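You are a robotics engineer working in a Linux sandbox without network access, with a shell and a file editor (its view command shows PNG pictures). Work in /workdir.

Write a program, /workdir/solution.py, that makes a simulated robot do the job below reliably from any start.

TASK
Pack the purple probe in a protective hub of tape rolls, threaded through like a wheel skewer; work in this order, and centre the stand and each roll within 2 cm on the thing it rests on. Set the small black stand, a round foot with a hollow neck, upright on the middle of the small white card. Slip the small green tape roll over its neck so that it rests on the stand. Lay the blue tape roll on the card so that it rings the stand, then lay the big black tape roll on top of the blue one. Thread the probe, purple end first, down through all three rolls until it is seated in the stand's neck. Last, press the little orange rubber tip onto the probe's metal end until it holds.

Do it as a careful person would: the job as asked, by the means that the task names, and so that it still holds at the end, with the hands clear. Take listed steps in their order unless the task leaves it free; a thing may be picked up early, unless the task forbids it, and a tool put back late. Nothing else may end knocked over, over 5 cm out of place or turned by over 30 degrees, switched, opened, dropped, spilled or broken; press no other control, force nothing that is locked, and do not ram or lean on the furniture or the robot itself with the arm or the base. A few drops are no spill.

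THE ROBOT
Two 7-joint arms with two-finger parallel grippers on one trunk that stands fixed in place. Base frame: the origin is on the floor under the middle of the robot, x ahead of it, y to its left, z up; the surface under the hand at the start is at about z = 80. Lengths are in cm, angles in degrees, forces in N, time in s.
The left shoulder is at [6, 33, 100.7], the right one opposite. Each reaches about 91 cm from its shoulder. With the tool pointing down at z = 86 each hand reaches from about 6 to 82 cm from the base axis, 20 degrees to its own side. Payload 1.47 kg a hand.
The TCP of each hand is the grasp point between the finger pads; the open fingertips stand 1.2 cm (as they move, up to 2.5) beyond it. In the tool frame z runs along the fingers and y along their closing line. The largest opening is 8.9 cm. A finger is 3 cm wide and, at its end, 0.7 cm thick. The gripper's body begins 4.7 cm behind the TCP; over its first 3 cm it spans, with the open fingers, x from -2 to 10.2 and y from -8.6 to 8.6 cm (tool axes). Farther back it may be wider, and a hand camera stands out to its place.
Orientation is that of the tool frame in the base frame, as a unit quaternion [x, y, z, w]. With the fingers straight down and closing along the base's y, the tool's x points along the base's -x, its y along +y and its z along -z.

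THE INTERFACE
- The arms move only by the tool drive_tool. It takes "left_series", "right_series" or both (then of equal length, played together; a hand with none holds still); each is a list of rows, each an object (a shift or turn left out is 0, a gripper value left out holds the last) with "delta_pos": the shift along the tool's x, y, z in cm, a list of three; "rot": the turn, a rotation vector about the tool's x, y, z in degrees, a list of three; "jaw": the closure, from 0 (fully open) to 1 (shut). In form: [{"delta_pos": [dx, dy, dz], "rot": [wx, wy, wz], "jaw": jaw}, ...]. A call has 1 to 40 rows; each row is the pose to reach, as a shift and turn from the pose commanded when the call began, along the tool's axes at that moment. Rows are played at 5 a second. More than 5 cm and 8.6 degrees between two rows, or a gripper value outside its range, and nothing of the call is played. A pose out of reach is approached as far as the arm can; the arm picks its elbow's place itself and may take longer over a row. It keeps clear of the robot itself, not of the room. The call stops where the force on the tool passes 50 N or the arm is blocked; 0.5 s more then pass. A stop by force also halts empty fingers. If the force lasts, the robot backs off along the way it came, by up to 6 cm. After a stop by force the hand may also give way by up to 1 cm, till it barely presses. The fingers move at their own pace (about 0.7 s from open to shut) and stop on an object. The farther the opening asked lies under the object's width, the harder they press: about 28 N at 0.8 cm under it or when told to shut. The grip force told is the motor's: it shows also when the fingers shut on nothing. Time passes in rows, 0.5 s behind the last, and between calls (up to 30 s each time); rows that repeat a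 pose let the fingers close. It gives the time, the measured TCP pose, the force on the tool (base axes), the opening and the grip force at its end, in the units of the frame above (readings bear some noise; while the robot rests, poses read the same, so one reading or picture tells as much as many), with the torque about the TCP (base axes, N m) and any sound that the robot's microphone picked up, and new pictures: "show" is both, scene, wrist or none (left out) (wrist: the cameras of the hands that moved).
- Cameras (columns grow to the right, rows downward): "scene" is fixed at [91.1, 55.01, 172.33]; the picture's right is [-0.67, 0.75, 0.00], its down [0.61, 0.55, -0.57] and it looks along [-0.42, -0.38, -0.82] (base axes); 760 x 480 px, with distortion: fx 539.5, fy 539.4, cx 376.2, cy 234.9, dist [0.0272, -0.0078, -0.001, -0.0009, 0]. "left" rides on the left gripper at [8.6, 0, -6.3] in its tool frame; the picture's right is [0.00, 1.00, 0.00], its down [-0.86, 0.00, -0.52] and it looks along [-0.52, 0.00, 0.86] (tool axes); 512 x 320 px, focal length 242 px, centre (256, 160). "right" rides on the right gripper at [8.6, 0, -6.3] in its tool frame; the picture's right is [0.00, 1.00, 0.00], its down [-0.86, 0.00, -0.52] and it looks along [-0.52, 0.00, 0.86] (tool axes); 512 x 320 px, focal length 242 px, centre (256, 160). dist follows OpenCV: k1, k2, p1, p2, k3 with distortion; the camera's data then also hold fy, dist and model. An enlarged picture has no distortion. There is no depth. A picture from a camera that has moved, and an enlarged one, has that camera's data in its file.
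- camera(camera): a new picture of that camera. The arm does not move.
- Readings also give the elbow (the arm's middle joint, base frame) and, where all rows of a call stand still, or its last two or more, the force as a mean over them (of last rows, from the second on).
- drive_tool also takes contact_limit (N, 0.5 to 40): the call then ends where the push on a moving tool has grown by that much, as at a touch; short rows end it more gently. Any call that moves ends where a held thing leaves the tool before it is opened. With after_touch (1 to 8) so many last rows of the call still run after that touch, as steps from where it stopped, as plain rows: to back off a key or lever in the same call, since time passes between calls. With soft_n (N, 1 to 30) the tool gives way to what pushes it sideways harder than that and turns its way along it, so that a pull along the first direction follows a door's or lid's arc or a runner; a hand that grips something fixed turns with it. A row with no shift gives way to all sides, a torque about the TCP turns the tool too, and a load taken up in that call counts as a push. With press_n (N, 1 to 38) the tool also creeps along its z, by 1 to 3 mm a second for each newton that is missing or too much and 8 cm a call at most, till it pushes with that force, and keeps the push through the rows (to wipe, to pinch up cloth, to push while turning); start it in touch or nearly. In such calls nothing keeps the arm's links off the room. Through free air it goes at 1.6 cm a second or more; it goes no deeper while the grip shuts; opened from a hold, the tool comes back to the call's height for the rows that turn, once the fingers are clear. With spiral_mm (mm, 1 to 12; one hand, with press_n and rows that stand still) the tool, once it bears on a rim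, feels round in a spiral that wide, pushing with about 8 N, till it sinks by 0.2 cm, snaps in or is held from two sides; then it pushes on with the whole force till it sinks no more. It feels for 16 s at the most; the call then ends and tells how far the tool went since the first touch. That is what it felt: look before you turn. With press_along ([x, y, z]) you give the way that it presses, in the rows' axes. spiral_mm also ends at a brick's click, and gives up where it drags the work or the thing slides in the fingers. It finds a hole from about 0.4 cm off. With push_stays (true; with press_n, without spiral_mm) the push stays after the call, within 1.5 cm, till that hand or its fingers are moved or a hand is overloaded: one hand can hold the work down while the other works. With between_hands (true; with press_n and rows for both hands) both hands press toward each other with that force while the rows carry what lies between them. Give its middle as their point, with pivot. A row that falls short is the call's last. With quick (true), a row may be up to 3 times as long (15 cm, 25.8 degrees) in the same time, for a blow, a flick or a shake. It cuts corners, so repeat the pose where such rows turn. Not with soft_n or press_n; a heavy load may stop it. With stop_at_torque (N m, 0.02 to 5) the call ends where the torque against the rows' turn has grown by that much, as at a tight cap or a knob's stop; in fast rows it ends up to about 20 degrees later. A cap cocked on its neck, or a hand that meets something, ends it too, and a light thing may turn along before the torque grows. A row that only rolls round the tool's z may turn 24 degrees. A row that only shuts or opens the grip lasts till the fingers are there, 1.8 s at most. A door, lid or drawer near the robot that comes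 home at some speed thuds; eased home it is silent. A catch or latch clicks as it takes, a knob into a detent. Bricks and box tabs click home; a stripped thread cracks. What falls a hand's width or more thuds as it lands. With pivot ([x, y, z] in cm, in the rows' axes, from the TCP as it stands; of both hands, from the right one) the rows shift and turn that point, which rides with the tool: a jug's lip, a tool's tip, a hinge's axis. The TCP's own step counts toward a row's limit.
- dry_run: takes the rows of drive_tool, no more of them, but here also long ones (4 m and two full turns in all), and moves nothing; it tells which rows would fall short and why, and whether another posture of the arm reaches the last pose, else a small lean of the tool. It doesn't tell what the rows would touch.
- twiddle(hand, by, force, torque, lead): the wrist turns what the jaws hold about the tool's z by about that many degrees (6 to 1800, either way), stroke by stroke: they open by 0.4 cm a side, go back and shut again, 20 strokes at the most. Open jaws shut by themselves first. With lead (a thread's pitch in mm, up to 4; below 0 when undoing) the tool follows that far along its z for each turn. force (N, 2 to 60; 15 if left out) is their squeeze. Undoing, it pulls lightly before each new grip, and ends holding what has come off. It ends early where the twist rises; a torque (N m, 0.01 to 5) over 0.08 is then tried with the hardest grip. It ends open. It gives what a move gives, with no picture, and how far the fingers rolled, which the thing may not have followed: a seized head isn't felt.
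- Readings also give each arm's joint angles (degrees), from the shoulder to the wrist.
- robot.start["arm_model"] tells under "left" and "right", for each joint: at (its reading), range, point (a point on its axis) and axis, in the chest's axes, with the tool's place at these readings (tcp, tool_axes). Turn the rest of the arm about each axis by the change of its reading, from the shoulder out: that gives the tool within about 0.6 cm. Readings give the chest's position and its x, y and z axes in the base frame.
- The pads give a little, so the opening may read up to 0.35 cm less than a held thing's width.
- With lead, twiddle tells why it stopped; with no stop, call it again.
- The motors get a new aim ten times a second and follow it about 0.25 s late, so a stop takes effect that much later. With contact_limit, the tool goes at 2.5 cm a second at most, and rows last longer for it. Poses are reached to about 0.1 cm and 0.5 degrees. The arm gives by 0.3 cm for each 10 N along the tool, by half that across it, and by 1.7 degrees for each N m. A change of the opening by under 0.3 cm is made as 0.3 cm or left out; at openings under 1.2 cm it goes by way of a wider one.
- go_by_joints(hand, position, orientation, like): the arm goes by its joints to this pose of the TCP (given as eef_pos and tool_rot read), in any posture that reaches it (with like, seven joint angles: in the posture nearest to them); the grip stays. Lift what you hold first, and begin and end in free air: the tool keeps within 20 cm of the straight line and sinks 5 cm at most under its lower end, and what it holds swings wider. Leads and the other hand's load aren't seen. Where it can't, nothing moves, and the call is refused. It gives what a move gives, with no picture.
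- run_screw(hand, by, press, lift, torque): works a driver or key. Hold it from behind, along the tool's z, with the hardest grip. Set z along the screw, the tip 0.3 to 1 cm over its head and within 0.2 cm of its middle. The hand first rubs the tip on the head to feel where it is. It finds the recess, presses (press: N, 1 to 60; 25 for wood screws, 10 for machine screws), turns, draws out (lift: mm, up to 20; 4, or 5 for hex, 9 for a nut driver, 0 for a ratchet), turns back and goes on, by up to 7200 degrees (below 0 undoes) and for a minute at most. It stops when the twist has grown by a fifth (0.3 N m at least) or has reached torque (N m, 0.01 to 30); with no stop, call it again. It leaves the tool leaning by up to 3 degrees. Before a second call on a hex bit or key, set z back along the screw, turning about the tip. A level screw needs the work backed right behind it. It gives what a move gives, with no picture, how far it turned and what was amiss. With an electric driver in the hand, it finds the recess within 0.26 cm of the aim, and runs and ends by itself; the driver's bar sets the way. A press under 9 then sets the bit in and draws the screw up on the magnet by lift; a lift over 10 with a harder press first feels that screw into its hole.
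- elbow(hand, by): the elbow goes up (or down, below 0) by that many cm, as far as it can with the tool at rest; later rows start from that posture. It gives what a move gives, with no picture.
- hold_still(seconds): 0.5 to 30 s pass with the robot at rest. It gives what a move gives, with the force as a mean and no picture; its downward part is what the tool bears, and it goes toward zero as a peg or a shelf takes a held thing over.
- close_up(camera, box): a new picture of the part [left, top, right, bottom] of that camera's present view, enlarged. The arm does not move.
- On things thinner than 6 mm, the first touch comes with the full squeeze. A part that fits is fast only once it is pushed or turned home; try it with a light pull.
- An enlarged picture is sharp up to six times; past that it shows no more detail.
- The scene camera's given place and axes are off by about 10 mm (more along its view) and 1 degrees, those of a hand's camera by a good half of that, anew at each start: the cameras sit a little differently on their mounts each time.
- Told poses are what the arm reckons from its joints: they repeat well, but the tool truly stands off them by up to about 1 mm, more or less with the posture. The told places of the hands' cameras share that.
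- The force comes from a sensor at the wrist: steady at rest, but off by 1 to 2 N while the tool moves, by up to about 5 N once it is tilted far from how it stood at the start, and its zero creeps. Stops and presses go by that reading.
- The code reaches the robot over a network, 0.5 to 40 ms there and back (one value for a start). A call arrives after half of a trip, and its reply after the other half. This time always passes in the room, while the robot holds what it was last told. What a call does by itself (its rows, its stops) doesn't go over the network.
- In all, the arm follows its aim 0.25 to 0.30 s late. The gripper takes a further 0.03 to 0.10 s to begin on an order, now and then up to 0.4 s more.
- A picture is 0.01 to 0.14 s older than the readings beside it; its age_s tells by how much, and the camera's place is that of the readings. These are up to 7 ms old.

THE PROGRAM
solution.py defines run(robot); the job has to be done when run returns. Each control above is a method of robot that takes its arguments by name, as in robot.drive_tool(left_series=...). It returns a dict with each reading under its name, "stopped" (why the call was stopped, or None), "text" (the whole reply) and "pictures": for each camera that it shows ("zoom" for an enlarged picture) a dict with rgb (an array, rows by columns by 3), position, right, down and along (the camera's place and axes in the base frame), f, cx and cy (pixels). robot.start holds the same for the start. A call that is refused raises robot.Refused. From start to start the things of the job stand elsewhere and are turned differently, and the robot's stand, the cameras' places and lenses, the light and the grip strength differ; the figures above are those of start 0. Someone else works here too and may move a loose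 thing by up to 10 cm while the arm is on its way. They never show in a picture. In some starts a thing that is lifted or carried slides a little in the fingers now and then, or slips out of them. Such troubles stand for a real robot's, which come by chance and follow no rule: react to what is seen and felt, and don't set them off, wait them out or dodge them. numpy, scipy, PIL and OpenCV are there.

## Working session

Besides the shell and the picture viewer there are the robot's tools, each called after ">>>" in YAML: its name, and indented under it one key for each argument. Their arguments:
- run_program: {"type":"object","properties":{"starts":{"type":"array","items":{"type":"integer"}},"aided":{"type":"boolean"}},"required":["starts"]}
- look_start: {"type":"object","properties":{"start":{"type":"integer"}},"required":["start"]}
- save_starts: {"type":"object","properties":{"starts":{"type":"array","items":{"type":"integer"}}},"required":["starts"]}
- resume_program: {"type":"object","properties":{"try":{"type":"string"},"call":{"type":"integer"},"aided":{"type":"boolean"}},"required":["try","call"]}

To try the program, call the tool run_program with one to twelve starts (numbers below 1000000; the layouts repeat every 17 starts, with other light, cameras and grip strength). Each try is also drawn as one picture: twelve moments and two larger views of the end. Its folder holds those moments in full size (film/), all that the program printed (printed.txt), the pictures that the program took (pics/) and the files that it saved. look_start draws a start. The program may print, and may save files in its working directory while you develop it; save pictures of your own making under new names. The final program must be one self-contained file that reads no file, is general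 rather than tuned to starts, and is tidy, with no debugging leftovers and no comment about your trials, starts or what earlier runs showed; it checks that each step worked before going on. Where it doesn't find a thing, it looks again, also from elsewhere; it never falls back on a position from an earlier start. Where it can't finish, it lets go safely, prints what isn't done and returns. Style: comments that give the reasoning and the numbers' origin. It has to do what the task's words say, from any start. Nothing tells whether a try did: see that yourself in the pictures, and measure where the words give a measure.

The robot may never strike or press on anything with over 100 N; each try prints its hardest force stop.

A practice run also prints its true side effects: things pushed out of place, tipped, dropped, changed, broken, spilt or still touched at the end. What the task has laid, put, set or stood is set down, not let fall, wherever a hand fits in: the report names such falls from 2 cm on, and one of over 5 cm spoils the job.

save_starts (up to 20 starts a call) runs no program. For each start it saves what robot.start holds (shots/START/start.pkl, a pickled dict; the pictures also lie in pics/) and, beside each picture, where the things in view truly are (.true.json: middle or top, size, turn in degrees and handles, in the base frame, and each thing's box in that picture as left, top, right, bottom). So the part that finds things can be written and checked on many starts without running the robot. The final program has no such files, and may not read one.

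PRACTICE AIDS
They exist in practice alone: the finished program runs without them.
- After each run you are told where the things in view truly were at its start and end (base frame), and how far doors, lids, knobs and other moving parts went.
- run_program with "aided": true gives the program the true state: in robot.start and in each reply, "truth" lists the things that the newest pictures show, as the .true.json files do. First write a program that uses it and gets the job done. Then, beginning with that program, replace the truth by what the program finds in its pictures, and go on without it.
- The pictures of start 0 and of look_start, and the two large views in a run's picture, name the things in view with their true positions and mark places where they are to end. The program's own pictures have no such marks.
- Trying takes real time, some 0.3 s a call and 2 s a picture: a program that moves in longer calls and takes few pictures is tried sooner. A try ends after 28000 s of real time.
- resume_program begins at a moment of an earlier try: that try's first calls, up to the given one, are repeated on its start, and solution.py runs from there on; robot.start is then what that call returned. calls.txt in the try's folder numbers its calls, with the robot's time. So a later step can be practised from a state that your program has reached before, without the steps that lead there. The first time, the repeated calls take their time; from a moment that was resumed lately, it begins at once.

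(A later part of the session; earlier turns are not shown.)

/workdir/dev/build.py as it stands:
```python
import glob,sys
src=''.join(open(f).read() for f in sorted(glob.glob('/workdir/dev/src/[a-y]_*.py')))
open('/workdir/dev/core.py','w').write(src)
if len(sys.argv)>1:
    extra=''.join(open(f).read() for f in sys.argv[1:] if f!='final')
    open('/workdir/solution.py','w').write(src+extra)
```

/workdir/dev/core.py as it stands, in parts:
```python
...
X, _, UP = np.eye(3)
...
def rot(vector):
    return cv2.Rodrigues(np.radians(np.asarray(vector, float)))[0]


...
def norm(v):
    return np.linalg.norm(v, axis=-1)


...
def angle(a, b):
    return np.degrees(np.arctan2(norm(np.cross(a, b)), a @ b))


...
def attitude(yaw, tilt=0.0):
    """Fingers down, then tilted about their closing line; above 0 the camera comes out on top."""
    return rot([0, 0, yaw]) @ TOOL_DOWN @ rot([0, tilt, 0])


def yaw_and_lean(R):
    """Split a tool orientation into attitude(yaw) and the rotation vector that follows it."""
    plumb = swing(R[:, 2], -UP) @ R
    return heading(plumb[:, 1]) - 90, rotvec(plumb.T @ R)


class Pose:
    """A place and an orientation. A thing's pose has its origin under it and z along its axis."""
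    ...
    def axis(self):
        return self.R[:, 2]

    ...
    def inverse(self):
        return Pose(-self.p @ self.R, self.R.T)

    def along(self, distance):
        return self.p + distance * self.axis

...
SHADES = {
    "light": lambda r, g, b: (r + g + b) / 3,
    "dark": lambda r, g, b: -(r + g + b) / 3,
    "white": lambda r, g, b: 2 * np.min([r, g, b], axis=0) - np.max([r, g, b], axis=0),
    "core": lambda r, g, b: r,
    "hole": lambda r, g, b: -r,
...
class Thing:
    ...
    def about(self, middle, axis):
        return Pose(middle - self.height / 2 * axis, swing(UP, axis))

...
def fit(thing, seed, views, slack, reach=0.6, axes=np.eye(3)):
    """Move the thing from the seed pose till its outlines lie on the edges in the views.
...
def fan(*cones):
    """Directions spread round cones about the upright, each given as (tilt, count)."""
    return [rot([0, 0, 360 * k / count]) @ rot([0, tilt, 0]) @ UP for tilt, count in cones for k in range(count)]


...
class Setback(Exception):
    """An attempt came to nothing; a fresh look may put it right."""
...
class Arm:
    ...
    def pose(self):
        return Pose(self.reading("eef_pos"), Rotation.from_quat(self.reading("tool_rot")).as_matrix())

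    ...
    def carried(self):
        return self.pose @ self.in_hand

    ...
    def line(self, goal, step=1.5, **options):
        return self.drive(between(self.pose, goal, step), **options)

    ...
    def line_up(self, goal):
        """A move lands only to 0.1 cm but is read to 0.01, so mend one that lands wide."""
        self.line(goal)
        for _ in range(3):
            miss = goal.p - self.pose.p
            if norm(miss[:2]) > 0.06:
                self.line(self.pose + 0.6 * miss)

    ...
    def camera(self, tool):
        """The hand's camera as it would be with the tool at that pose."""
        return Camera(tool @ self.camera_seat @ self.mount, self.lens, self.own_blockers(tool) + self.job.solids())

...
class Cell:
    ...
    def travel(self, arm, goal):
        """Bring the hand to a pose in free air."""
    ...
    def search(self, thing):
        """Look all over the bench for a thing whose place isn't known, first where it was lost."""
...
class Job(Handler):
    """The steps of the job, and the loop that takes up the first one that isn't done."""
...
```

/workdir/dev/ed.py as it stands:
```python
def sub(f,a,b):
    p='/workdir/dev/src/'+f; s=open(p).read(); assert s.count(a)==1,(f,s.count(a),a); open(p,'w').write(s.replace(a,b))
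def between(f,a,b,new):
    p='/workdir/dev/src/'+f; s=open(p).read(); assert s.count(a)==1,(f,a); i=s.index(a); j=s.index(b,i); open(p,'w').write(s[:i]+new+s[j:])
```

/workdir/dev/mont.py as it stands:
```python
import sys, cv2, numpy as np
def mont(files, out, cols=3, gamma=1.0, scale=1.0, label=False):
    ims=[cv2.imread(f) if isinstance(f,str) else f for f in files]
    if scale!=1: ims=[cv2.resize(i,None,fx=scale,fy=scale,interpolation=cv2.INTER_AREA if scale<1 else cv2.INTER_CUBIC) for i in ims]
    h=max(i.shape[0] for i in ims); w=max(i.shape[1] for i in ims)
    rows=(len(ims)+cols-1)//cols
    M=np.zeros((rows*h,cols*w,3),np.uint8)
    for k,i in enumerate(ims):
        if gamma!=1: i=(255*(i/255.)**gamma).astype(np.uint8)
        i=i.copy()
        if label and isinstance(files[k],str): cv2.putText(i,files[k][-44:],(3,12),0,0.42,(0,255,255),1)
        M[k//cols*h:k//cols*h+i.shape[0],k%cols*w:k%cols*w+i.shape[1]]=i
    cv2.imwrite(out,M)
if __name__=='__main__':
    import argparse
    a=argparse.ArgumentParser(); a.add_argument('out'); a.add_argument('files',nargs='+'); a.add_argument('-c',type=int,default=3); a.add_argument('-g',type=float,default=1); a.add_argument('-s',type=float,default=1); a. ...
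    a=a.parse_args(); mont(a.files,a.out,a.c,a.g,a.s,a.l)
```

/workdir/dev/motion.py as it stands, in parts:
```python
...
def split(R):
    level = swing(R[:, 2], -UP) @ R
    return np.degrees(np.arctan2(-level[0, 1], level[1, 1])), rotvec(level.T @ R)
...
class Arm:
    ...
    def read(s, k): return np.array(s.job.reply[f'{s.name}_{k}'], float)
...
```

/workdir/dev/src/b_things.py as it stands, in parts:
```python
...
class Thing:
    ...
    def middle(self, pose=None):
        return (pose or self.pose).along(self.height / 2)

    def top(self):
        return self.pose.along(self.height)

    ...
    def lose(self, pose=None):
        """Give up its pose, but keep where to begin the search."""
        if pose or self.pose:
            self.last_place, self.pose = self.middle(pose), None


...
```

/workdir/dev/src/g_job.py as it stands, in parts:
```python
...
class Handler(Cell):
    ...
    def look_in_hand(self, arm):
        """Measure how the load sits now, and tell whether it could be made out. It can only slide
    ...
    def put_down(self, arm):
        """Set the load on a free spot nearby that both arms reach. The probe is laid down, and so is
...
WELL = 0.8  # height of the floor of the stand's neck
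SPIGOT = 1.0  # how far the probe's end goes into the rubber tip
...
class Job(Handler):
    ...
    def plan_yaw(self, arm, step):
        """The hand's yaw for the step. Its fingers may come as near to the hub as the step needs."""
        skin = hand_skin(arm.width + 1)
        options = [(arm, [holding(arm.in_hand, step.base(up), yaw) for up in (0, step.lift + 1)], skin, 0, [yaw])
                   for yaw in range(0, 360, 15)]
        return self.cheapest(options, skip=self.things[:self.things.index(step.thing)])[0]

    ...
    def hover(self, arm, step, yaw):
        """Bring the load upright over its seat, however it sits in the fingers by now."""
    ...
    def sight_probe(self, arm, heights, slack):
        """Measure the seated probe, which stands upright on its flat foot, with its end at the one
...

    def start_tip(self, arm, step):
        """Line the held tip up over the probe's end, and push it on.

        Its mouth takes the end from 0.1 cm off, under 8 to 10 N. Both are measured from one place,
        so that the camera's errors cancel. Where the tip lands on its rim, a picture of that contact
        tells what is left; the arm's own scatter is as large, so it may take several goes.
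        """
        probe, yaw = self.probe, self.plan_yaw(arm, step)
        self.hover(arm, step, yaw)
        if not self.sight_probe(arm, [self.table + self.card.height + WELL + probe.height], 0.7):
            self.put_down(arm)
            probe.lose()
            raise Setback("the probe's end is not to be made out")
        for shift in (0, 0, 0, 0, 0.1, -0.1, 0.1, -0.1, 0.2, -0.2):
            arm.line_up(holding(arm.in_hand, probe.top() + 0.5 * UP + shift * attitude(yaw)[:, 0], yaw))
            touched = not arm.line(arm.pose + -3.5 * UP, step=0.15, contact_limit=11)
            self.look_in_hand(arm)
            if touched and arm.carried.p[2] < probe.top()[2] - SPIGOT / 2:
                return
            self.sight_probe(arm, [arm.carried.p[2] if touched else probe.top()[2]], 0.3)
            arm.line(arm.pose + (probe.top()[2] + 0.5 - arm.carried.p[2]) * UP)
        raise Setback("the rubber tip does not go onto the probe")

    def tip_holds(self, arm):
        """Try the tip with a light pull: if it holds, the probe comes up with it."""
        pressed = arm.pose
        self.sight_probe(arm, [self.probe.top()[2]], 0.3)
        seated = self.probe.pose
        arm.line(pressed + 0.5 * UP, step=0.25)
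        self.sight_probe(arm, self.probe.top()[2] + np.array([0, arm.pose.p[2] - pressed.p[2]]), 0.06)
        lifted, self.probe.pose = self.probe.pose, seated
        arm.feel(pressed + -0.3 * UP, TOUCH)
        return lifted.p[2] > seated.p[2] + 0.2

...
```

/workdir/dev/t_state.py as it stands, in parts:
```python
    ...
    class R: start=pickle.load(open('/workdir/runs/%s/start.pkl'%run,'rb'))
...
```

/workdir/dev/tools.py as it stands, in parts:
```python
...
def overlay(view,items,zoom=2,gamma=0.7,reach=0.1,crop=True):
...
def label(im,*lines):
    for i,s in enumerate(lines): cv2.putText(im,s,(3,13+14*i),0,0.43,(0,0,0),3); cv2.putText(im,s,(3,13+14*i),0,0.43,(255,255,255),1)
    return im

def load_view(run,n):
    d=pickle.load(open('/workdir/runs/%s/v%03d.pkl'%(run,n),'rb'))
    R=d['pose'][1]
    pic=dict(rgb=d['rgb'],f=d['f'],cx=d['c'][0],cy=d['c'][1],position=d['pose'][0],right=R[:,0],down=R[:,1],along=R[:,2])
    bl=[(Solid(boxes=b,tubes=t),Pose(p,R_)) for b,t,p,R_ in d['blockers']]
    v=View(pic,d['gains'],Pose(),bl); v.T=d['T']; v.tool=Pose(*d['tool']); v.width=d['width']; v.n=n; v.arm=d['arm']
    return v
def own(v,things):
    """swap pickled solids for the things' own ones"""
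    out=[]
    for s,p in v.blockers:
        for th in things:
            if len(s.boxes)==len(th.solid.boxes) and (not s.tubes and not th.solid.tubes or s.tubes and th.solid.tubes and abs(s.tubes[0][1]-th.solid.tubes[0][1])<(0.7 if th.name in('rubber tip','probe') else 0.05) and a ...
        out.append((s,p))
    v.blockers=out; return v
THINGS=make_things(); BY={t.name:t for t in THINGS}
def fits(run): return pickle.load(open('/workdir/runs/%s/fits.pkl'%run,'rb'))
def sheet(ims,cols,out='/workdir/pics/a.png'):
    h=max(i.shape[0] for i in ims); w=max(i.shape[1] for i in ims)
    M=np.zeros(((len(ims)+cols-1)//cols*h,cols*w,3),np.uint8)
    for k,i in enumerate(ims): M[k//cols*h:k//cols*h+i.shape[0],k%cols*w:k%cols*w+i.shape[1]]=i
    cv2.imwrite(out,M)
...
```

View /workdir/pics/a.png

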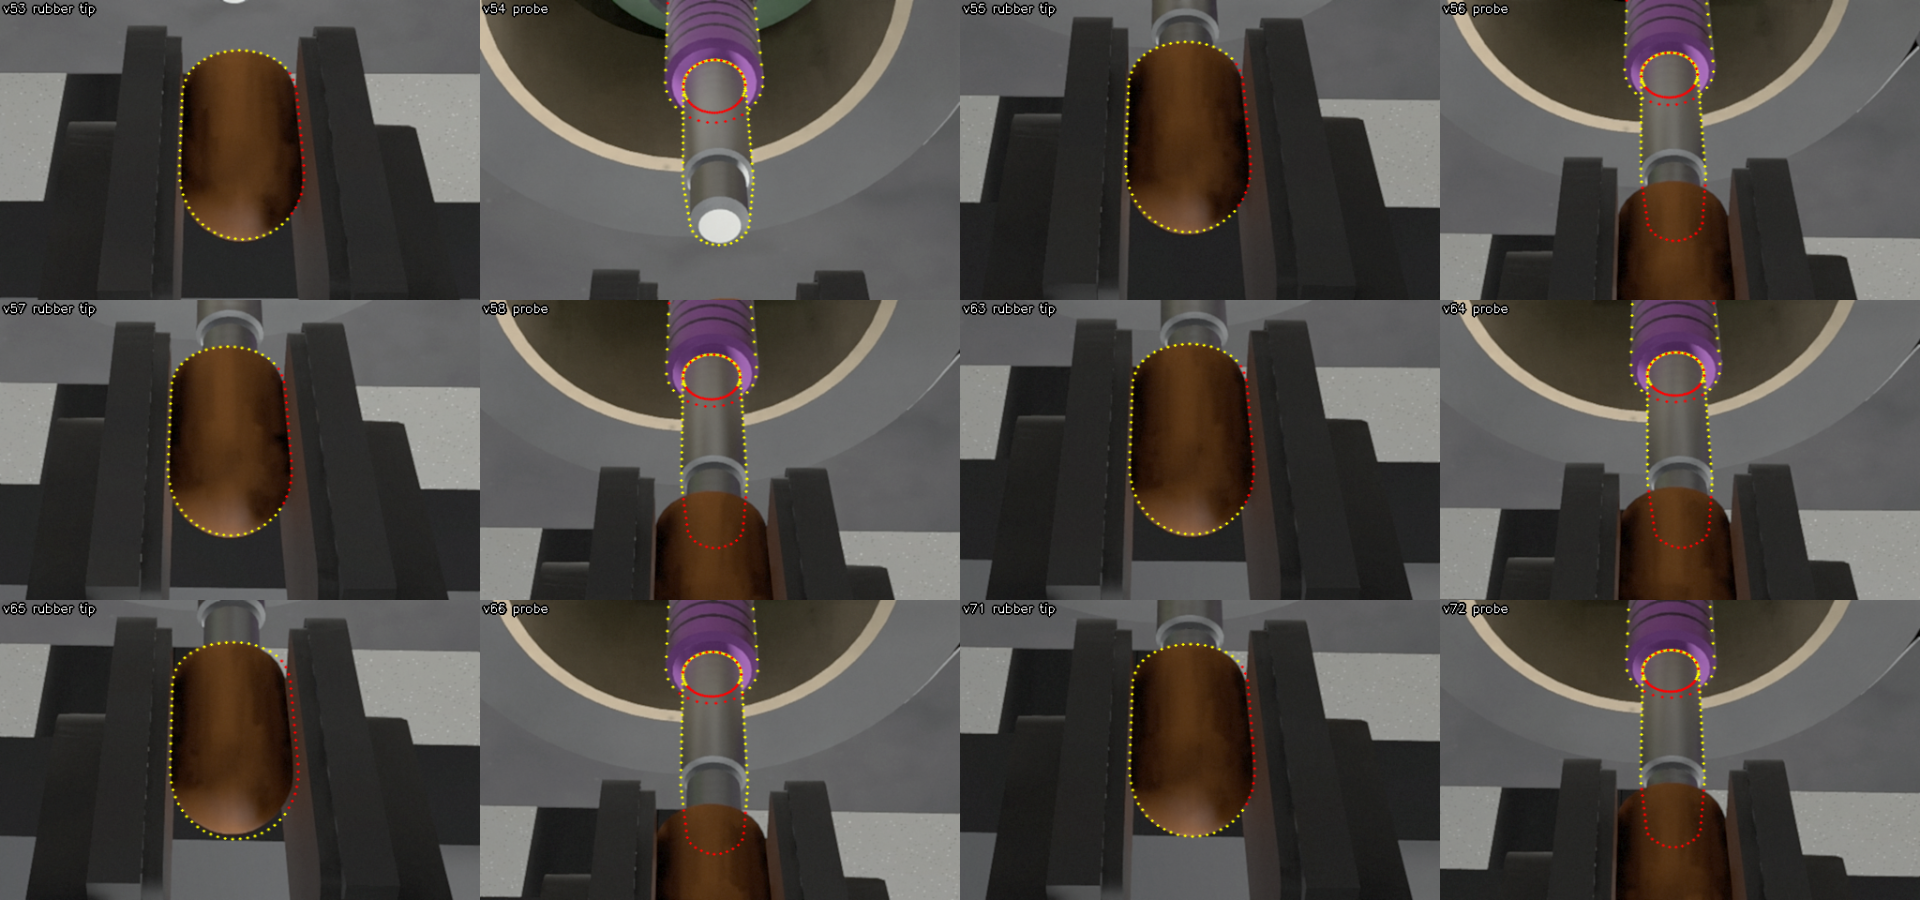

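```bash
cd /workdir/dev; cat > t_goes.py <<'EOF'
from tools import *
import re,os
np.set_printoptions(suppress=True,precision=2,linewidth=200,floatmode='fixed',sign=' ')
tip,probe=BY['rubber tip'],BY['probe']
def vec(s): return np.array(s.split(),float)
for d in sys.argv[1:]:
    run=os.path.basename(d); L=open(d+'/log.txt').read().split('\n'); F=fits(run)
    best={}
    for f in F:
        if f['who'] in('look_in_hand','sight_probe') and (f['n'] not in best or f['q']>best[f['n']]['q']): best[f['n']]=f
    prev=None; inh=None; pr=None; out=[]
    for i,l in enumerate(L):
        m=re.search(r'fit v(\d+) (look_in_hand rubber|sight_probe)',l)
        if m:
            n=int(m[1]); f=best[n]
            if m[2]=='sight_probe': pr=Pose(*f['pose'])
            else: v=load_view(run,n); inh=v.tool.inverse@Pose(*f['pose']); R=v.tool.R; arm=v.arm[0]
        m=re.search(r'mv (.) \d+ (contact=11)? *\[(.*?)\]',l)
        if m:
            p=vec(m[3])
            if m[2] and pr is not None and prev is not None:
                mouth=p+R@inh.p; miss=mouth-pr.along(12.8); lev=rot([0,0,yaw_and_lean(R)[0]])
                hit=miss[2]<-0.55
                print(run,arm,'lean %2.0f'%angle(R[:,2],-UP),'drift',((p-prev)@lev)[:2],'miss',(miss@lev),'HIT' if hit else '')
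            prev=p
EOF
python3 t_goes.py ../runs/024_* ../runs/027_start{5,10} ../runs/030_start{0,8} ../runs/031_*
```

```text
024_start101 r lean 15 drift [ 0.10  0.07] miss [ 0.00  0.09 -0.08] 
024_start101 r lean 16 drift [-0.02  0.05] miss [-0.03  0.03  0.02] 
024_start101 r lean 17 drift [ 0.04  0.04] miss [ 0.03  0.01 -1.03] HIT
024_start102 l lean  0 drift [-0.16 -0.07] miss [-0.11 -0.04 -0.86] HIT
024_start103 r lean  0 drift [-0.11 -0.01] miss [-0.25  0.00 -0.98] HIT
024_start104 l lean  0 drift [-0.06 -0.11] miss [-0.03 -0.12 -0.95] HIT
024_start105 r lean  0 drift [-0.10  0.18] miss [-0.22  0.12 -0.90] HIT
024_start106 r lean  1 drift [-0.13 -0.11] miss [-0.16 -0.10 -0.94] HIT
024_start107 r lean  0 drift [-0.13  0.03] miss [-0.24  0.06 -0.12] 
024_start107 r lean  2 drift [-0.04  0.05] miss [-0.23  0.05 -0.04] 
024_start107 r lean  4 drift [-0.09  0.09] miss [-0.14  0.12 -0.85] HIT
024_start108 r lean  0 drift [-0.13  0.09] miss [-0.16  0.07 -0.88] HIT
024_start109 r lean  0 drift [-0.10  0.03] miss [-0.23  0.06 -0.11] 
024_start109 r lean  2 drift [-0.09  0.05] miss [-0.18  0.05 -0.01] 
024_start109 r lean  4 drift [-0.11  0.01] miss [-0.08 -0.03  0.03] 
024_start109 r lean  3 drift [-0.10  0.01] miss [-0.10 -0.01  0.02] 
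024_start109 r lean  4 drift [-0.14  0.01] miss [-0.25  0.06 -0.05] 
024_start109 r lean  4 drift [-0.02 -0.01] miss [ 0.03  0.00  0.01] 
024_start109 r lean  4 drift [-0.20  0.02] miss [-0.29  0.02 -0.87] HIT
027_start5 l lean 25 drift [ 0.08 -0.02] miss [ 0.03 -0.06 -1.00] HIT
027_start10 r lean 25 drift [ 0.00  0.08] miss [-0.01  0.07 -0.86] HIT
030_start0 l lean 25 drift [-0.01  0.13] miss [-0.05  0.09 -0.06] 
030_start0 l lean 25 drift [ 0.01  0.05] miss [-0.01  0.11 -0.90] HIT
030_start8 l lean 25 drift [-0.14  0.02] miss [-0.03  0.03  0.12] 
030_start8 l lean 24 drift [-0.08  0.04] miss [ 0.01  0.05  0.09] 
030_start8 l lean 21 drift [-0.06  0.03] miss [-0.10 -0.05  0.02] 
030_start8 l lean 22 drift [-0.09  0.05] miss [-0.14  0.09 -0.03] 
030_start8 l lean 22 drift [-0.10  0.02] miss [-0.25 -0.00 -0.02] 
030_start8 l lean 23 drift [-0.04 -0.01] miss [ 0.00  0.01 -0.92] HIT
031_start110 l lean 15 drift [-0.06 -0.10] miss [-0.07 -0.11 -0.85] HIT
031_start111 r lean  0 drift [-0.09 -0.01] miss [-0.19  0.02 -0.13] 
031_start111 r lean  2 drift [-0.02 -0.03] miss [-0.16 -0.03 -0.88] HIT
031_start112 r lean  0 drift [-0.08  0.01] miss [-0.19  0.02 -0.14] 
031_start112 r lean  1 drift [-0.11 -0.02] miss [-0.15  0.02 -0.89] HIT
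031_start113 r lean  0 drift [-0.15  0.04] miss [-0.16  0.05 -0.84] HIT
031_start114 r lean  0 drift [-0.08 -0.03] miss [-0.18 -0.03 -0.23] 
031_start114 r lean  2 drift [-0.03  0.03] miss [-0.11  0.02 -0.88] HIT
031_start115 r lean  0 drift [-0.07 -0.07] miss [-0.10 -0.06 -0.18] 
031_start115 r lean  2 drift [-0.13 -0.06] miss [-0.14 -0.05 -0.00] 
031_start115 r lean  3 drift [-0.17 -0.05] miss [-0.22 -0.01  0.02] 
031_start115 r lean  4 drift [-0.08 -0.06] miss [-0.14 -0.12 -0.03] 
031_start115 r lean  5 drift [-0.06 -0.06] miss [-0.22 -0.09 -0.01] 
031_start115 r lean  5 drift [-0.10 -0.11] miss [-0.00 -0.08  0.07] 
031_start115 r lean  6 drift [-0.07 -0.03] miss [-0.28 -0.05 -0.09] 
031_start115 r lean  8 drift [-0.13 -0.02] miss [ 0.01  0.02  0.10] 
031_start115 r lean  7 drift [-0.11 -0.07] miss [-0.32 -0.09 -0.09] 
031_start115 r lean  7 drift [-0.07 -0.08] miss [ 0.11 -0.07  0.10] 
031_start115 l lean 25 drift [ 0.01  0.05] miss [ 0.02  0.05  0.06] 
031_start115 l lean 25 drift [ 0.04  0.08] miss [ 0.05  0.03 -0.85] HIT
031_start116 r lean  0 drift [-0.05  0.02] miss [-0.02  0.03 -0.04] 
031_start116 r lean  1 drift [-0.10  0.08] miss [-0.09  0.04 -0.86] HIT
031_start117 r lean 15 drift [ 0.09  0.11] miss [ 0.07  0.11  0.06] 
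031_start117 r lean 16 drift [ 0.08  0.03] miss [ 0.07  0.06 -0.01] 
031_start117 r lean 16 drift [-0.00  0.16] miss [-0.01  0.13  0.01] 
031_start117 r lean 17 drift [ 0.04  0.11] miss [ 0.05  0.17  0.00] 
031_start117 r lean 17 drift [ 0.03  0.06] miss [-0.11  0.05  0.00] 
031_start117 r lean 17 drift [-0.01 -0.03] miss [ 0.06 -0.01 -0.01] 
031_start117 r lean 18 drift [-0.03  0.04] miss [-0.11  0.05 -0.03] 
031_start117 r lean 19 drift [ 0.04  0.02] miss [ 0.06  0.02  0.04] 
031_start117 r lean 20 drift [ 0.05  0.00] miss [-0.18  0.02 -0.03] 
031_start117 r lean 21 drift [ 0.00  0.19] miss [ 0.15  0.17  0.03] 
031_start117 l lean 65 drift [-0.04  0.09] miss [-0.02  0.11 -0.14] 
031_start117 l lean 66 drift [ 0.09  0.10] miss [ 0.04  0.06  0.01] 
031_start117 l lean 67 drift [ 0.03  0.02] miss [-0.03  0.04  0.01] 
031_start117 l lean 66 drift [-0.08  0.06] miss [-0.06  0.03 -0.91] HIT
```

```bash
cd /workdir/dev; cat > t_goes2.py <<'EOF'
from tools import *
import re,os
np.set_printoptions(suppress=True,precision=2,linewidth=200,floatmode='fixed',sign=' ')
tip,probe=BY['rubber tip'],BY['probe']
G={}
for d in sorted(glob.glob('/workdir/runs/0[123]*')):
    run=os.path.basename(d)
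    if int(run[:3])<18 or not os.path.exists(d+'/fits.pkl'): continue
    F=fits(run); best={}
    for f in F:
        if (f['who'],f['name']) in(('look_in_hand','rubber tip'),('sight_probe','probe')) and (f['n'] not in best or f['q']>best[f['n']]['q']): best[f['n']]=f
    k=0
    for n,f in sorted(best.items()):
        if f['who']!='look_in_hand' or n+1 not in best or best[n+1]['who']!='sight_probe': continue
        v=load_view(run,n+1)
        if 'rubber tip' not in v.T or 'touch probe' not in v.T: continue
        lev=rot([0,0,yaw_and_lean(v.tool.R)[0]]); lean=angle(v.tool.axis,-UP)
        et=(tip.middle(Pose(*f['pose']))-v.T['rubber tip']['centre'])@lev; ep=(probe.middle(Pose(*best[n+1]['pose']))-v.T['touch probe']['centre'])@lev
        true=(np.array(v.T['rubber tip']['centre'])-v.T['touch probe']['centre'])@lev-[0,0,7.48]
        kind='air' if true[2]>0.5 else 'rim' if true[2]>-0.5 else 'in'
        G.setdefault((kind,int(lean>10)+int(lean>40)),[]).append(np.r_[et,ep,et-ep])
        if kind=='rim': print(run,v.arm[0],'lean %2.0f'%lean,'true miss',true,'tilts',v.T['rubber tip']['tilt'],v.T['touch probe']['tilt'],'est tilt %.1f'%angle(Pose(*f['pose']).axis,UP),'err tip',et,'probe',ep)
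for k,g in sorted(G.items()): print(k,len(g),'\n   mean',np.mean(g,0),'\n   sd  ',np.std(g,0))
EOF
python3 t_goes2.py
```

```text
018_start1 r lean  2 true miss [-0.20  0.00  0.02] tilts 2 1 est tilt 1.9 err tip [ 0.02 -0.10 -0.21] probe [-0.05 -0.08 -0.18]
018_start1 r lean  3 true miss [-0.20 -0.10  0.02] tilts 3 0 est tilt 1.6 err tip [ 0.14 -0.13 -0.24] probe [ 0.05 -0.17 -0.22]
018_start15 r lean 15 true miss [-0.12  0.07  0.02] tilts 1 0 est tilt 0.1 err tip [ 0.03  0.06 -0.07] probe [ 0.06  0.06 -0.06]
018_start15 r lean 15 true miss [ 0.00  0.00  0.02] tilts 0 0 est tilt 0.6 err tip [ 0.05  0.06 -0.09] probe [ 0.07  0.01 -0.08]
018_start15 r lean 15 true miss [-0.03  0.10  0.02] tilts 1 0 est tilt 0.5 err tip [-0.01 -0.02 -0.08] probe [ 0.03  0.02 -0.06]
018_start8 l lean 15 true miss [ 0.07 -0.07  0.02] tilts 1 0 est tilt 0.6 err tip [ 0.08 -0.01  0.01] probe [ 0.09 -0.01  0.03]
020_start0 l lean  1 true miss [-0.12 -0.07  0.02] tilts 2 0 est tilt 2.1 err tip [ 0.26 -0.09 -0.21] probe [ 0.27 -0.11 -0.19]
020_start0 l lean  3 true miss [-0.22 -0.04  0.02] tilts 4 0 est tilt 1.1 err tip [ 0.33 -0.06 -0.22] probe [ 0.27 -0.02 -0.20]
020_start5 r lean  1 true miss [ 0.00  0.00  0.02] tilts 1 0 est tilt 0.5 err tip [ 0.11  0.02 -0.12] probe [ 0.18 -0.02 -0.09]
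020_start5 r lean  1 true miss [ 0.00 -0.14  0.02] tilts 1 0 est tilt 2.1 err tip [ 0.23 -0.03 -0.12] probe [ 0.14 -0.07 -0.10]
020_start5 r lean  3 true miss [-0.07 -0.07  0.02] tilts 3 0 est tilt 0.5 err tip [ 0.21  0.00 -0.11] probe [ 0.19  0.05 -0.09]
020_start5 r lean  2 true miss [-0.14 -0.14  0.02] tilts 2 0 est tilt 0.2 err tip [ 0.20 -0.07 -0.10] probe [ 0.16 -0.05 -0.08]
020_start5 r lean  2 true miss [-0.07 -0.21  0.02] tilts 2 1 est tilt 1.2 err tip [ 0.19  0.03 -0.12] probe [ 0.20 -0.11 -0.10]
020_start5 r lean  2 true miss [ 0.07 -0.21  0.02] tilts 2 0 est tilt 0.5 err tip [ 0.16 -0.03 -0.09] probe [ 0.12 -0.06 -0.07]
020_start5 r lean  1 true miss [-0.14 -0.14  0.02] tilts 1 1 est tilt 1.8 err tip [ 0.20 -0.02 -0.13] probe [ 0.20 -0.04 -0.11]
020_start5 r lean  2 true miss [-0.00 -0.14  0.02] tilts 3 0 est tilt 0.6 err tip [ 0.16 -0.01 -0.08] probe [ 0.12 -0.05 -0.05]
020_start5 r lean  2 true miss [-0.28 -0.14  0.02] tilts 2 0 est tilt 1.5 err tip [ 0.20 -0.02 -0.18] probe [ 0.17 -0.06 -0.16]
020_start5 r lean  3 true miss [ 0.21 -0.07  0.02] tilts 3 0 est tilt 1.0 err tip [ 0.16 -0.00 -0.11] probe [ 0.19  0.00 -0.09]
020_start5 r lean  1 true miss [-0.20 -0.00  0.02] tilts 1 1 est tilt 2.5 err tip [ 0.26 -0.07 -0.21] probe [ 0.21 -0.12 -0.19]
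020_start5 r lean  3 true miss [-0.20 -0.10  0.02] tilts 3 1 est tilt 2.0 err tip [ 0.34 -0.12 -0.27] probe [ 0.25 -0.14 -0.25]
021_start2 l lean  1 true miss [-0.46 -0.20 -0.08] tilts 7 0 est tilt 2.5 err tip [ 0.23  0.06 -0.11] probe [ 0.18  0.04 -0.18]
022_start20 r lean  3 true miss [-0.15  0.16  0.02] tilts 3 1 est tilt 3.4 err tip [ 0.12 -0.15 -0.19] probe [ 0.19 -0.17 -0.16]
022_start20 r lean  6 true miss [-0.18 -0.14  0.02] tilts 6 1 est tilt 2.4 err tip [ 0.13 -0.15 -0.16] probe [ 0.06 -0.15 -0.14]
022_start20 r lean  8 true miss [-0.41 -0.01 -0.08] tilts 8 1 est tilt 1.6 err tip [ 0.18 -0.17 -0.17] probe [ 0.20 -0.15 -0.25]
022_start20 r lean  9 true miss [-0.37  0.45  0.02] tilts 9 1 est tilt 0.5 err tip [ 0.17 -0.20 -0.20] probe [ 0.15 -0.11 -0.17]
022_start21 r lean  2 true miss [ 0.05 -0.22  0.02] tilts 2 0 est tilt 1.3 err tip [ 0.07 -0.13 -0.04] probe [-0.00 -0.16 -0.01]
022_start21 r lean  3 true miss [-0.12 -0.07  0.02] tilts 3 0 est tilt 1.4 err tip [ 0.07 -0.17 -0.05] probe [ 0.08 -0.09 -0.03]
022_start22 r lean  0 true miss [-0.04 -0.22  0.02] tilts 0 0 est tilt 0.6 err tip [-0.11  0.10 -0.10] probe [-0.02  0.02 -0.07]
022_start22 r lean  1 true miss [-0.18 -0.14  0.02] tilts 1 0 est tilt 1.2 err tip [ 0.01  0.12 -0.14] probe [ 0.00  0.10 -0.12]
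022_start24 r lean  2 true miss [-0.29 -0.08  0.02] tilts 2 1 est tilt 5.4 err tip [ 0.39 -0.08 -0.26] probe [ 0.39 -0.07 -0.23]
022_start26 r lean  2 true miss [-0.12  0.07  0.02] tilts 2 1 est tilt 0.7 err tip [ 0.07 -0.07 -0.19] probe [ 0.11 -0.04 -0.17]
022_start26 r lean  2 true miss [ 0.13 -0.06  0.02] tilts 2 1 est tilt 1.3 err tip [ 0.02 -0.07 -0.18] probe [ 0.00 -0.05 -0.16]
022_start26 r lean  2 true miss [-0.34  0.11  0.02] tilts 3 1 est tilt 2.9 err tip [ 0.15 -0.08 -0.30] probe [ 0.14 -0.01 -0.28]
023_start1 r lean 24 true miss [-0.04  0.14  0.02] tilts 1 0 est tilt 0.8 err tip [ 0.00  0.22 -0.01] probe [ 0.00  0.26  0.01]
023_start29 l lean  3 true miss [-0.22  0.01  0.02] tilts 3 0 est tilt 0.7 err tip [ 0.11  0.09 -0.11] probe [ 0.09  0.12 -0.09]
025_start12 r lean  2 true miss [-0.09 -0.05  0.02] tilts 2 0 est tilt 1.9 err tip [ 0.15  0.11 -0.05] probe [ 0.16  0.11 -0.03]
030_start0 l lean 25 true miss [-0.24  0.14  0.02] tilts 1 0 est tilt 0.2 err tip [ 0.07 -0.00 -0.06] probe [ 0.03 -0.02 -0.04]
030_start8 l lean 24 true miss [ 0.22  0.04  0.02] tilts 2 1 est tilt 2.1 err tip [-0.15 -0.05  0.08] probe [-0.04  0.00  0.10]
030_start8 l lean 21 true miss [-0.07  0.12  0.02] tilts 4 0 est tilt 0.7 err tip [-0.09 -0.04  0.10] probe [-0.07  0.02  0.12]
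030_start8 l lean 22 true miss [-0.10  0.03  0.02] tilts 3 0 est tilt 0.3 err tip [-0.10  0.00  0.09] probe [-0.09  0.00  0.11]
030_start8 l lean 22 true miss [ 0.03  0.10  0.02] tilts 3 1 est tilt 0.6 err tip [-0.13 -0.04  0.10] probe [-0.06  0.02  0.12]
030_start8 l lean 23 true miss [-0.29  0.08  0.02] tilts 2 0 est tilt 0.6 err tip [-0.08 -0.01  0.09] probe [-0.11 -0.01  0.11]
('air', 0) 20 
   mean [ 0.12  0.02 -0.08  0.04  0.01 -0.01  0.08  0.01 -0.08] 
   sd   [ 0.11  0.12  0.08  0.11  0.10  0.02  0.08  0.06  0.08]
('air', 1) 8 
   mean [ 0.02  0.05 -0.03  0.03  0.06 -0.00 -0.02 -0.01 -0.03] 
   sd   [ 0.05  0.09  0.05  0.04  0.08  0.02  0.08  0.05  0.06]
('air', 2) 2 
   mean [ 0.07 -0.00 -0.10  0.07 -0.02 -0.01  0.00  0.01 -0.09] 
   sd   [ 0.08  0.12  0.11  0.11  0.12  0.00  0.03  0.00  0.10]
('in', 0) 19 
   mean [ 0.32  0.01 -0.02  0.05  0.01 -0.10  0.28  0.00  0.08] 
   sd   [ 0.18  0.14  0.10  0.10  0.13  0.10  0.16  0.12  0.10]
('in', 1) 8 
   mean [ 0.02  0.04  0.09  0.03  0.06  0.01 -0.01 -0.03  0.09] 
   sd   [ 0.12  0.11  0.06  0.08  0.08  0.05  0.13  0.12  0.03]
('in', 2) 2 
   mean [ 0.05  0.01 -0.01  0.13  0.02 -0.01 -0.08 -0.01  0.00] 
   sd   [ 0.04  0.12  0.04  0.08  0.07  0.00  0.04  0.05  0.03]
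('rim', 0) 31 
   mean [ 0.16 -0.05 -0.15  0.14 -0.05 -0.14  0.02  0.01 -0.02] 
   sd   [ 0.10  0.09  0.07  0.09  0.08  0.07  0.05  0.05  0.02]
('rim', 1) 11 
   mean [-0.03  0.01  0.01 -0.01  0.03  0.03 -0.02 -0.02 -0.02] 
   sd   [ 0.08  0.07  0.08  0.07  0.08  0.08  0.04  0.03  0.00]
```

```bash
cd /workdir/dev; cat > x_land.py <<'EOF'

def run(robot):
    np.set_printoptions(suppress=True,precision=2,linewidth=200,floatmode='fixed',sign=' ')
    job=Job(robot); rs=np.random.RandomState(1)
    def creep(arm,goal): arm.line(goal,step=0.15,contact_limit=11)
    for arm,p,yaw,tilt in ((job.right,[53,-5,99],180,0),(job.right,[50,17,99],225,-15),(job.left,[56,22,99],195,-25),(job.left,[42,-3,99],120,0)):
        job.travel(arm,Pose(p,attitude(yaw,tilt))+2*UP); out={}
        for k in range(7):
            T=Pose(p+np.r_[rs.uniform(-.15,.15,2),0],attitude(yaw,tilt))
            def rec(name): out.setdefault(name,[]).append((arm.pose.p-T.p)[:2])
            arm.line_up(T+0.5*UP); rec('A0 hover'); creep(arm,arm.pose+-0.5*UP); rec('A1 old')
            T=Pose(p+np.r_[rs.uniform(-.15,.15,2),0],attitude(yaw,tilt))
            arm.line(T+1.5*UP); rec('B0')
            for h in (1.0,0.6,0.3):
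                creep(arm,T+h*UP); rec('B%.1f'%(2-h))
            creep(arm,arm.pose+-0.3*UP); rec('B straight')
        print(arm.name,p)
        for k,v in out.items(): print('  %-11s'%k,'mean',np.mean(v,0),'sd',np.std(v,0),'r',norm(np.array(v)))
EOF
python3 build.py x_land.py
```

```text
(no output)
```

>>> run_program:
  starts: [13]
  aided: true

```text
start 13: the program crashed; ended at 85 s after 54 calls; force stops 0; side effects: none; picture: runs/032_start13/film.png
truly, at the start (base frame, cm): probe stand middle [71.5, -0.3, 82.7], turned 135.0 degrees; test log card middle [53.0, -4.8, 80.0], turned 51.0 degrees; insulating tape middle [57.2, 11.3, 80.9], turned -84.0 degrees; masking tape middle [57.5, 42.7, 81.2], turned 77.0 degrees; duct tape middle [56.7, -39.1, 82.4], turned -18.0 degrees; touch probe middle [45.6, -20.0, 80.8], turned -90.0 degrees; probe stand well top [71.5, -0.3, 80.8], turned 135.0 degrees; rubber tip middle [63.0, -12.0, 81.1], turned -90.0 degrees; plus jog button middle [69.2, 27.3, 85.6], slid to -0.0 (shut 0.0, open 0.4); minus jog button middle [69.2, 31.3, 85.6], slid to -0.0 (shut 0.0, open 0.4); meter switch middle [71.3, -26.7, 85.7], turned to 60.0 degrees (shut 0.0, open 60.0); stop knob middle [74.3, 24.9, 87.9], slid to 0.0 (shut 0.0, open 0.8); log button middle [68.7, -33.5, 85.2], slid to -0.0 (shut 0.0, open 0.4); sweep button middle [69.2, 35.7, 85.6], slid to -0.0 (shut 0.0, open 0.4); tare button middle [72.5, -31.3, 85.2], slid to -0.0 (shut 0.0, open 0.4); home button middle [69.2, 39.7, 85.6], slid to -0.0 (shut 0.0, open 0.4)
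truly, at the end (base frame, cm): probe stand middle [71.5, -0.3, 82.7], turned 135.0 degrees; test log card middle [53.0, -4.8, 80.0], turned 51.0 degrees; insulating tape middle [57.2, 11.3, 80.9], turned -84.0 degrees; masking tape middle [57.5, 42.7, 81.2], turned 77.0 degrees; duct tape middle [56.7, -39.1, 82.4], turned -18.0 degrees; touch probe middle [45.6, -20.0, 80.8], turned -90.0 degrees; probe stand well top [71.5, -0.3, 80.8], turned 135.0 degrees; rubber tip middle [63.0, -12.0, 81.1], turned -90.0 degrees; meter switch middle [71.3, -26.7, 85.7], turned to 60.0 degrees (shut 0.0, open 60.0); turntable middle [85.4, 0.0, 90.9], turned to 90.0 degrees (shut 0.0, open 90.0); white bar middle [87.2, 0.0, 95.0], turned -90.0 degrees; force plate middle [87.2, 0.0, 93.7], slid to -0.0 (shut 0.0, open 0.0); log button middle [68.7, -33.5, 85.2], slid to -0.0 (shut 0.0, open 0.4); tare button middle [72.5, -31.3, 85.2], slid to -0.0 (shut 0.0, open 0.4); stop knob middle [74.3, 24.9, 87.9], slid to 0.0 (shut 0.0, open 0.8); plus jog button middle [69.2, 27.3, 85.6], slid to -0.0 (shut 0.0, open 0.4)
truly, parts that move: plus jog button slides from 0 (shut) to 4 (open) mm: -0 at the start, -0 to -0 on the way, -0 at the end; minus jog button slides from 0 (shut) to 4 (open) mm: -0 at the start, -0 to -0 on the way, -0 at the end; meter switch turns from 0 (shut) to 60 (open) degrees: 60 at the start, 60 to 60 on the way, 60 at the end; stop knob slides from 0 (shut) to 8 (open) mm: 0 at the start, 0 to 0 on the way, 0 at the end; log button slides from 0 (shut) to 4 (open) mm: -0 at the start, -0 to -0 on the way, -0 at the end; sweep button slides from 0 (shut) to 4 (open) mm: -0 at the start, -0 to -0 on the way, -0 at the end; tare button slides from 0 (shut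) to 4 (open) mm: -0 at the start, -0 to -0 on the way, -0 at the end; home button slides from 0 (shut) to 4 (open) mm: -0 at the start, -0 to -0 on the way, -0 at the end
right [53, -5, 99]
  A0 hover    mean [ 0.01  0.02] sd [ 0.03  0.02] r [ 0.06  0.05  0.03  0.04  0.03  0.04  0.03]
  A1 old      mean [ 0.01  0.02] sd [ 0.04  0.03] r [ 0.05  0.04  0.05  0.03  0.04  0.03  0.09]
  B0          mean [-0.02 -0.02] sd [ 0.03  0.04] r [ 0.04  0.05  0.04  0.07  0.05  0.05  0.08]
  B1.0        mean [-0.00  0.01] sd [ 0.03  0.03] r [ 0.04  0.05  0.02  0.07  0.01  0.02  0.05]
  B1.4        mean [ 0.02  0.01] sd [ 0.03  0.03] r [ 0.05  0.04  0.03  0.04  0.00  0.06  0.06]
  B1.7        mean [-0.00 -0.01] sd [ 0.05  0.04] r [ 0.07  0.07  0.08  0.00  0.03  0.08  0.08]
  B straight  mean [ 0.01 -0.02] sd [ 0.05  0.03] r [ 0.09  0.07  0.07  0.03  0.05  0.05  0.05]
Traceback (most recent call last):
  File "solution.py", line 1598, in run
    job.travel(arm,Pose(p,attitude(yaw,tilt))+2*UP); out={}
    ~~~~~~~~~~^^^^^^^^^^^^^^^^^^^^^^^^^^^^^^^^^^^^^
  File "solution.py", line 896, in travel
    arm.swing_to(Pose([min(goal.p[0], 58), goal.p[1], height], goal.R))
    ~~~~~~~~~~~~^^^^^^^^^^^^^^^^^^^^^^^^^^^^^^^^^^^^^^^^^^^^^^^^^^^^^^^
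  File "solution.py", line 749, in swing_to
    raise Setback(f"the {self.name} arm finds no way")
<run_path>.Setback: the right arm finds no way
```

```bash
cd /workdir/dev; cat > t_tipshade.py <<'EOF'
from tools import *
import core,os
np.set_printoptions(suppress=True,precision=2,linewidth=200,floatmode='fixed',sign=' ')
tip,probe=BY['rubber tip'],BY['probe']
D=[]
for d in sorted(glob.glob('/workdir/runs/0[123]*')):
    run=os.path.basename(d)
    if int(run[:3])<18 or not os.path.exists(d+'/fits.pkl'): continue
    F=fits(run); best={}
    for f in F:
        if (f['who'],f['name']) in(('look_in_hand','rubber tip'),('sight_probe','probe')) and (f['n'] not in best or f['q']>best[f['n']]['q']): best[f['n']]=f
    for n,f in sorted(best.items()):
        if f['who']!='look_in_hand' or n+1 not in best or best[n+1]['who']!='sight_probe': continue
        v=own(load_view(run,n),THINGS); v2=load_view(run,n+1)
        if 'rubber tip' not in v.T or 'touch probe' not in v2.T: continue
        T=v.T['rubber tip']; dz=T['centre'][2]-v2.T['touch probe']['centre'][2]-7.48
        if T['tilt']>1 or dz<-0.5: continue
        ep=probe.middle(Pose(*best[n+1]['pose']))-v2.T['touch probe']['centre']
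        D.append((run,v,f,T,ep,dz>0.5))
print(len(D))
S={'old':core.SHADES['orange'],
   'ratio30':lambda r,g,b:50*np.tanh(3*(r-b)/(r+g+b+30)),
   'ratio10':lambda r,g,b:50*np.tanh(2*(r-b)/(r+g+b+10)),
   'rg30':lambda r,g,b:50*np.tanh(4*(r-g)/(r+g+b+30)),
   'lin':lambda r,g,b:80*(r-b)/(r+g+b+15),
   '.2r-b':lambda r,g,b:0.2*r-b,
   '-b':lambda r,g,b:-b,
   }
for name,s in S.items():
    core.SHADES['orange']=s; G={}
    for run,v,f,T,ep,air in D:
        v.shades={}; lev=rot([0,0,yaw_and_lean(v.tool.R)[0]]); lean=angle(v.tool.axis,-UP)
        seed=tip.about(tip.middle(Pose(*f['pose'])),UP)
        p,q=fit(tip,seed,[v],[0.4,0.2,0.4,1.5,5,1.5],axes=v.tool.R)
        e=(tip.middle(p)-T['centre'])@lev
        G.setdefault(int(lean>10)+int(lean>40),[]).append(np.r_[e,np.degrees(p.axis@lev)[:2],q])
    for k,g in sorted(G.items()): print('%-8s'%name,k,len(g),'mean',np.mean(g,0),'sd',np.std(g,0))
EOF
python3 t_tipshade.py
```

```text
41
old      0 25 mean [ 0.12 -0.00 -0.10  1.66  0.03  0.97] sd [ 0.13  0.11  0.09  1.16  0.40  0.08]
old      1 14 mean [ 0.03  0.05 -0.04 -0.10  0.00  0.98] sd [ 0.05  0.08  0.05  0.37  0.39  0.04]
old      2 2 mean [ 0.08 -0.00 -0.03 -1.28  0.20  0.97] sd [ 0.08  0.12  0.06  0.08  0.65  0.02]
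ratio30  0 25 mean [ 0.04  0.01 -0.03  0.40 -0.07  0.91] sd [ 0.13  0.09  0.09  1.41  0.25  0.10]
ratio30  1 14 mean [-0.01  0.05 -0.02 -0.24  0.08  0.96] sd [ 0.06  0.08  0.06  0.46  0.28  0.03]
ratio30  2 2 mean [ 0.14 -0.01  0.13 -0.22  0.16  0.98] sd [ 0.08  0.12  0.07  0.45  0.72  0.00]
ratio10  0 25 mean [ 0.07  0.00 -0.05  0.80 -0.15  0.95] sd [ 0.12  0.10  0.08  1.70  0.35  0.08]
ratio10  1 14 mean [ 0.00  0.05 -0.03 -0.06  0.19  1.00] sd [ 0.06  0.09  0.06  0.56  0.40  0.01]
ratio10  2 2 mean [ 0.14 -0.01  0.13 -0.30  0.12  0.99] sd [ 0.08  0.12  0.07  0.49  0.74  0.01]
rg30     0 25 mean [ 0.05  0.01 -0.03  0.58 -0.10  0.92] sd [ 0.13  0.09  0.09  1.44  0.31  0.10]
rg30     1 14 mean [-0.02  0.05 -0.01 -0.17  0.11  0.97] sd [ 0.06  0.09  0.06  0.59  0.26  0.03]
rg30     2 2 mean [ 0.14 -0.01  0.14 -0.25  0.15  0.98] sd [ 0.08  0.12  0.07  0.50  0.76  0.00]
lin      0 25 mean [ 0.09  0.00 -0.07  0.83 -0.10  0.96] sd [ 0.12  0.10  0.09  1.74  0.36  0.07]
lin      1 14 mean [ 0.02  0.05 -0.04 -0.19  0.11  0.99] sd [ 0.06  0.09  0.06  0.53  0.45  0.02]
lin      2 2 mean [ 0.13 -0.01  0.10 -0.42  0.10  0.98] sd [ 0.08  0.12  0.07  0.47  0.71  0.00]
.2r-b    0 25 mean [ 0.13 -0.00 -0.11  1.85  0.01  0.99] sd [ 0.12  0.11  0.09  1.08  0.40  0.02]
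.2r-b    1 14 mean [ 0.05  0.05 -0.05  0.05 -0.04  0.99] sd [ 0.06  0.09  0.05  0.47  0.37  0.01]
.2r-b    2 2 mean [ 0.07 -0.00 -0.08 -1.35  0.22  0.97] sd [ 0.08  0.12  0.06  0.07  0.65  0.03]
-b       0 25 mean [ 0.14 -0.00 -0.12  1.82  0.01  0.99] sd [ 0.12  0.11  0.09  1.12  0.39  0.02]
-b       1 14 mean [ 0.07  0.05 -0.06  0.06 -0.02  0.99] sd [ 0.05  0.09  0.05  0.70  0.38  0.01]
-b       2 2 mean [ 0.08 -0.00 -0.04 -0.58  0.32  0.94] sd [ 0.11  0.12  0.13  0.77  0.81  0.06]
```

```bash
cd /workdir/dev; python3 - <<'EOF'
from ed import *
between('g_job.py','    def start_tip(self, arm, step):','    def tip_holds','''    def start_tip(self, arm, step):
        """Line the held tip up over the probe's end, and push it on.

        Its mouth takes the end from 0.1 cm off, under 8 to 10 N. Both are measured from one place,
        so that the camera's errors cancel, but a picture is unsure of the tip's distance by as much.
        A landing on the rim settles that. After four goes at the measured place, six go round it.
        """
        probe, yaw = self.probe, self.plan_yaw(arm, step)
        end = self.table + self.card.height + WELL + probe.height
        self.hover(arm, step, yaw)
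        for shift in [0 * X] * 4 + fan((90, 6)):
            if not self.sight_probe(arm, [end], 0.7):
                self.put_down(arm)
                probe.lose()
                raise Setback("the probe's end is not to be made out")
            arm.line_up(arm.pose + (probe.top() + 0.5 * UP + 0.12 * shift - arm.carried.p))
            touched = not arm.line(arm.pose + -3.5 * UP, step=0.15, contact_limit=11)
            self.look_in_hand(arm)
            sunk, sight = end - arm.carried.p[2], arm.carried.p - arm.camera(arm.pose).pose.p
            if touched and sunk > SPIGOT / 2:
                return
            if touched:
                arm.in_hand = arm.pose.inverse @ (arm.carried + sight * sunk / sight[2])
            arm.line(arm.pose + (end + 0.5 - arm.carried.p[2]) * UP)
            # The stubby tip's tilt is seen only to some 3 degrees, so less is not acted on.
            if angle(arm.carried.axis, UP) > 5:
                self.hover(arm, step, yaw)
        raise Setback("the rubber tip does not go onto the probe")

''')
EOF
python3 - <<'EOF'
import sys; sys.path.insert(0,'/workdir/dev')
from tools import *
run='031_start115'; F=[f for f in fits(run) if f['who']=='examine' and f['n']==85]; tip=BY['rubber tip']
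for f in F: p=Pose(*f['pose']); print(f['ns'],tip.middle(p).round(2),round(angle(p.axis,UP)),round(f['q'],2),'seed',round(angle(Pose(*f['seed']).axis,UP)))
f=F[-4:][0]
ims=[label(overlay(own(load_view(run,n),THINGS),[(tip,Pose(*f['pose']))]),'v%d'%n) for n in f['ns']+[86,87]]
sheet([cv2.resize(i,(280,280)) for i in ims],7)
EOF
```

```text
[77, 79, 81, 83, 85] [43.48 12.95 81.08] 1 0.95 seed 0
[77, 79, 81, 83, 85] [43.48 12.95 81.09] 1 0.95 seed 45
[77, 79, 81, 83, 85] [43.42 12.8  81.1 ] 34 0.57 seed 45
[77, 79, 81, 83, 85] [43.48 12.95 81.09] 3 0.95 seed 45
[77, 79, 81, 83, 85] [43.48 12.96 81.08] 1 0.93 seed 45
[77, 79, 81, 83, 85] [43.56 13.03 81.08] 21 0.6 seed 45
[77, 79, 81, 83, 85] [43.48 12.95 81.08] 1 0.95 seed 45
[77, 79, 81, 83, 85] [43.55 12.93 81.  ] 119 0.48 seed 90
[77, 79, 81, 83, 85] [43.67 13.21 80.98] 94 0.44 seed 90
[77, 79, 81, 83, 85] [43.63 13.27 80.8 ] 96 0.46 seed 90
[77, 79, 81, 83, 85] [43.46 12.94 81.09] 90 0.0 seed 90
[77, 79, 81, 83, 85] [43.2  13.12 80.8 ] 90 0.43 seed 90
[77, 79, 81, 83, 85] [43.19 13.08 80.76] 90 0.45 seed 90
[77, 79, 81, 83, 85] [43.31 12.67 80.87] 87 0.43 seed 90
[77, 79, 81, 83, 85] [43.39 12.71 80.61] 89 0.44 seed 90
[77, 79, 81, 83, 85] [43.46 12.94 81.09] 90 0.0 seed 90
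[77, 79, 81, 83, 85] [43.55 12.94 81.  ] 122 0.47 seed 90
[77, 79, 81, 83, 85] [43.48 12.94 80.56] 179 0.99 seed 135
[77, 79, 81, 83, 85] [43.47 12.84 80.73] 147 0.47 seed 135
[77, 79, 81, 83, 85] [43.48 12.96 80.54] 180 0.95 seed 135
[77, 79, 81, 83, 85] [43.48 12.95 80.54] 176 0.97 seed 135
[77, 79, 81, 83, 85] [43.54 13.04 80.55] 159 0.56 seed 135
[77, 79, 81, 83, 85] [43.49 12.95 80.54] 179 0.98 seed 135
[77, 79, 81, 83, 85] [43.49 12.96 80.54] 179 0.94 seed 179
[77, 79, 81, 83, 85] [43.49 12.96 80.54] 179 0.94 seed 179
[77, 79, 81, 83, 85] [43.49 12.96 80.54] 179 0.95 seed 176
[77, 79, 81, 83, 85] [43.48 12.95 81.08] 1 0.95 seed 1
```

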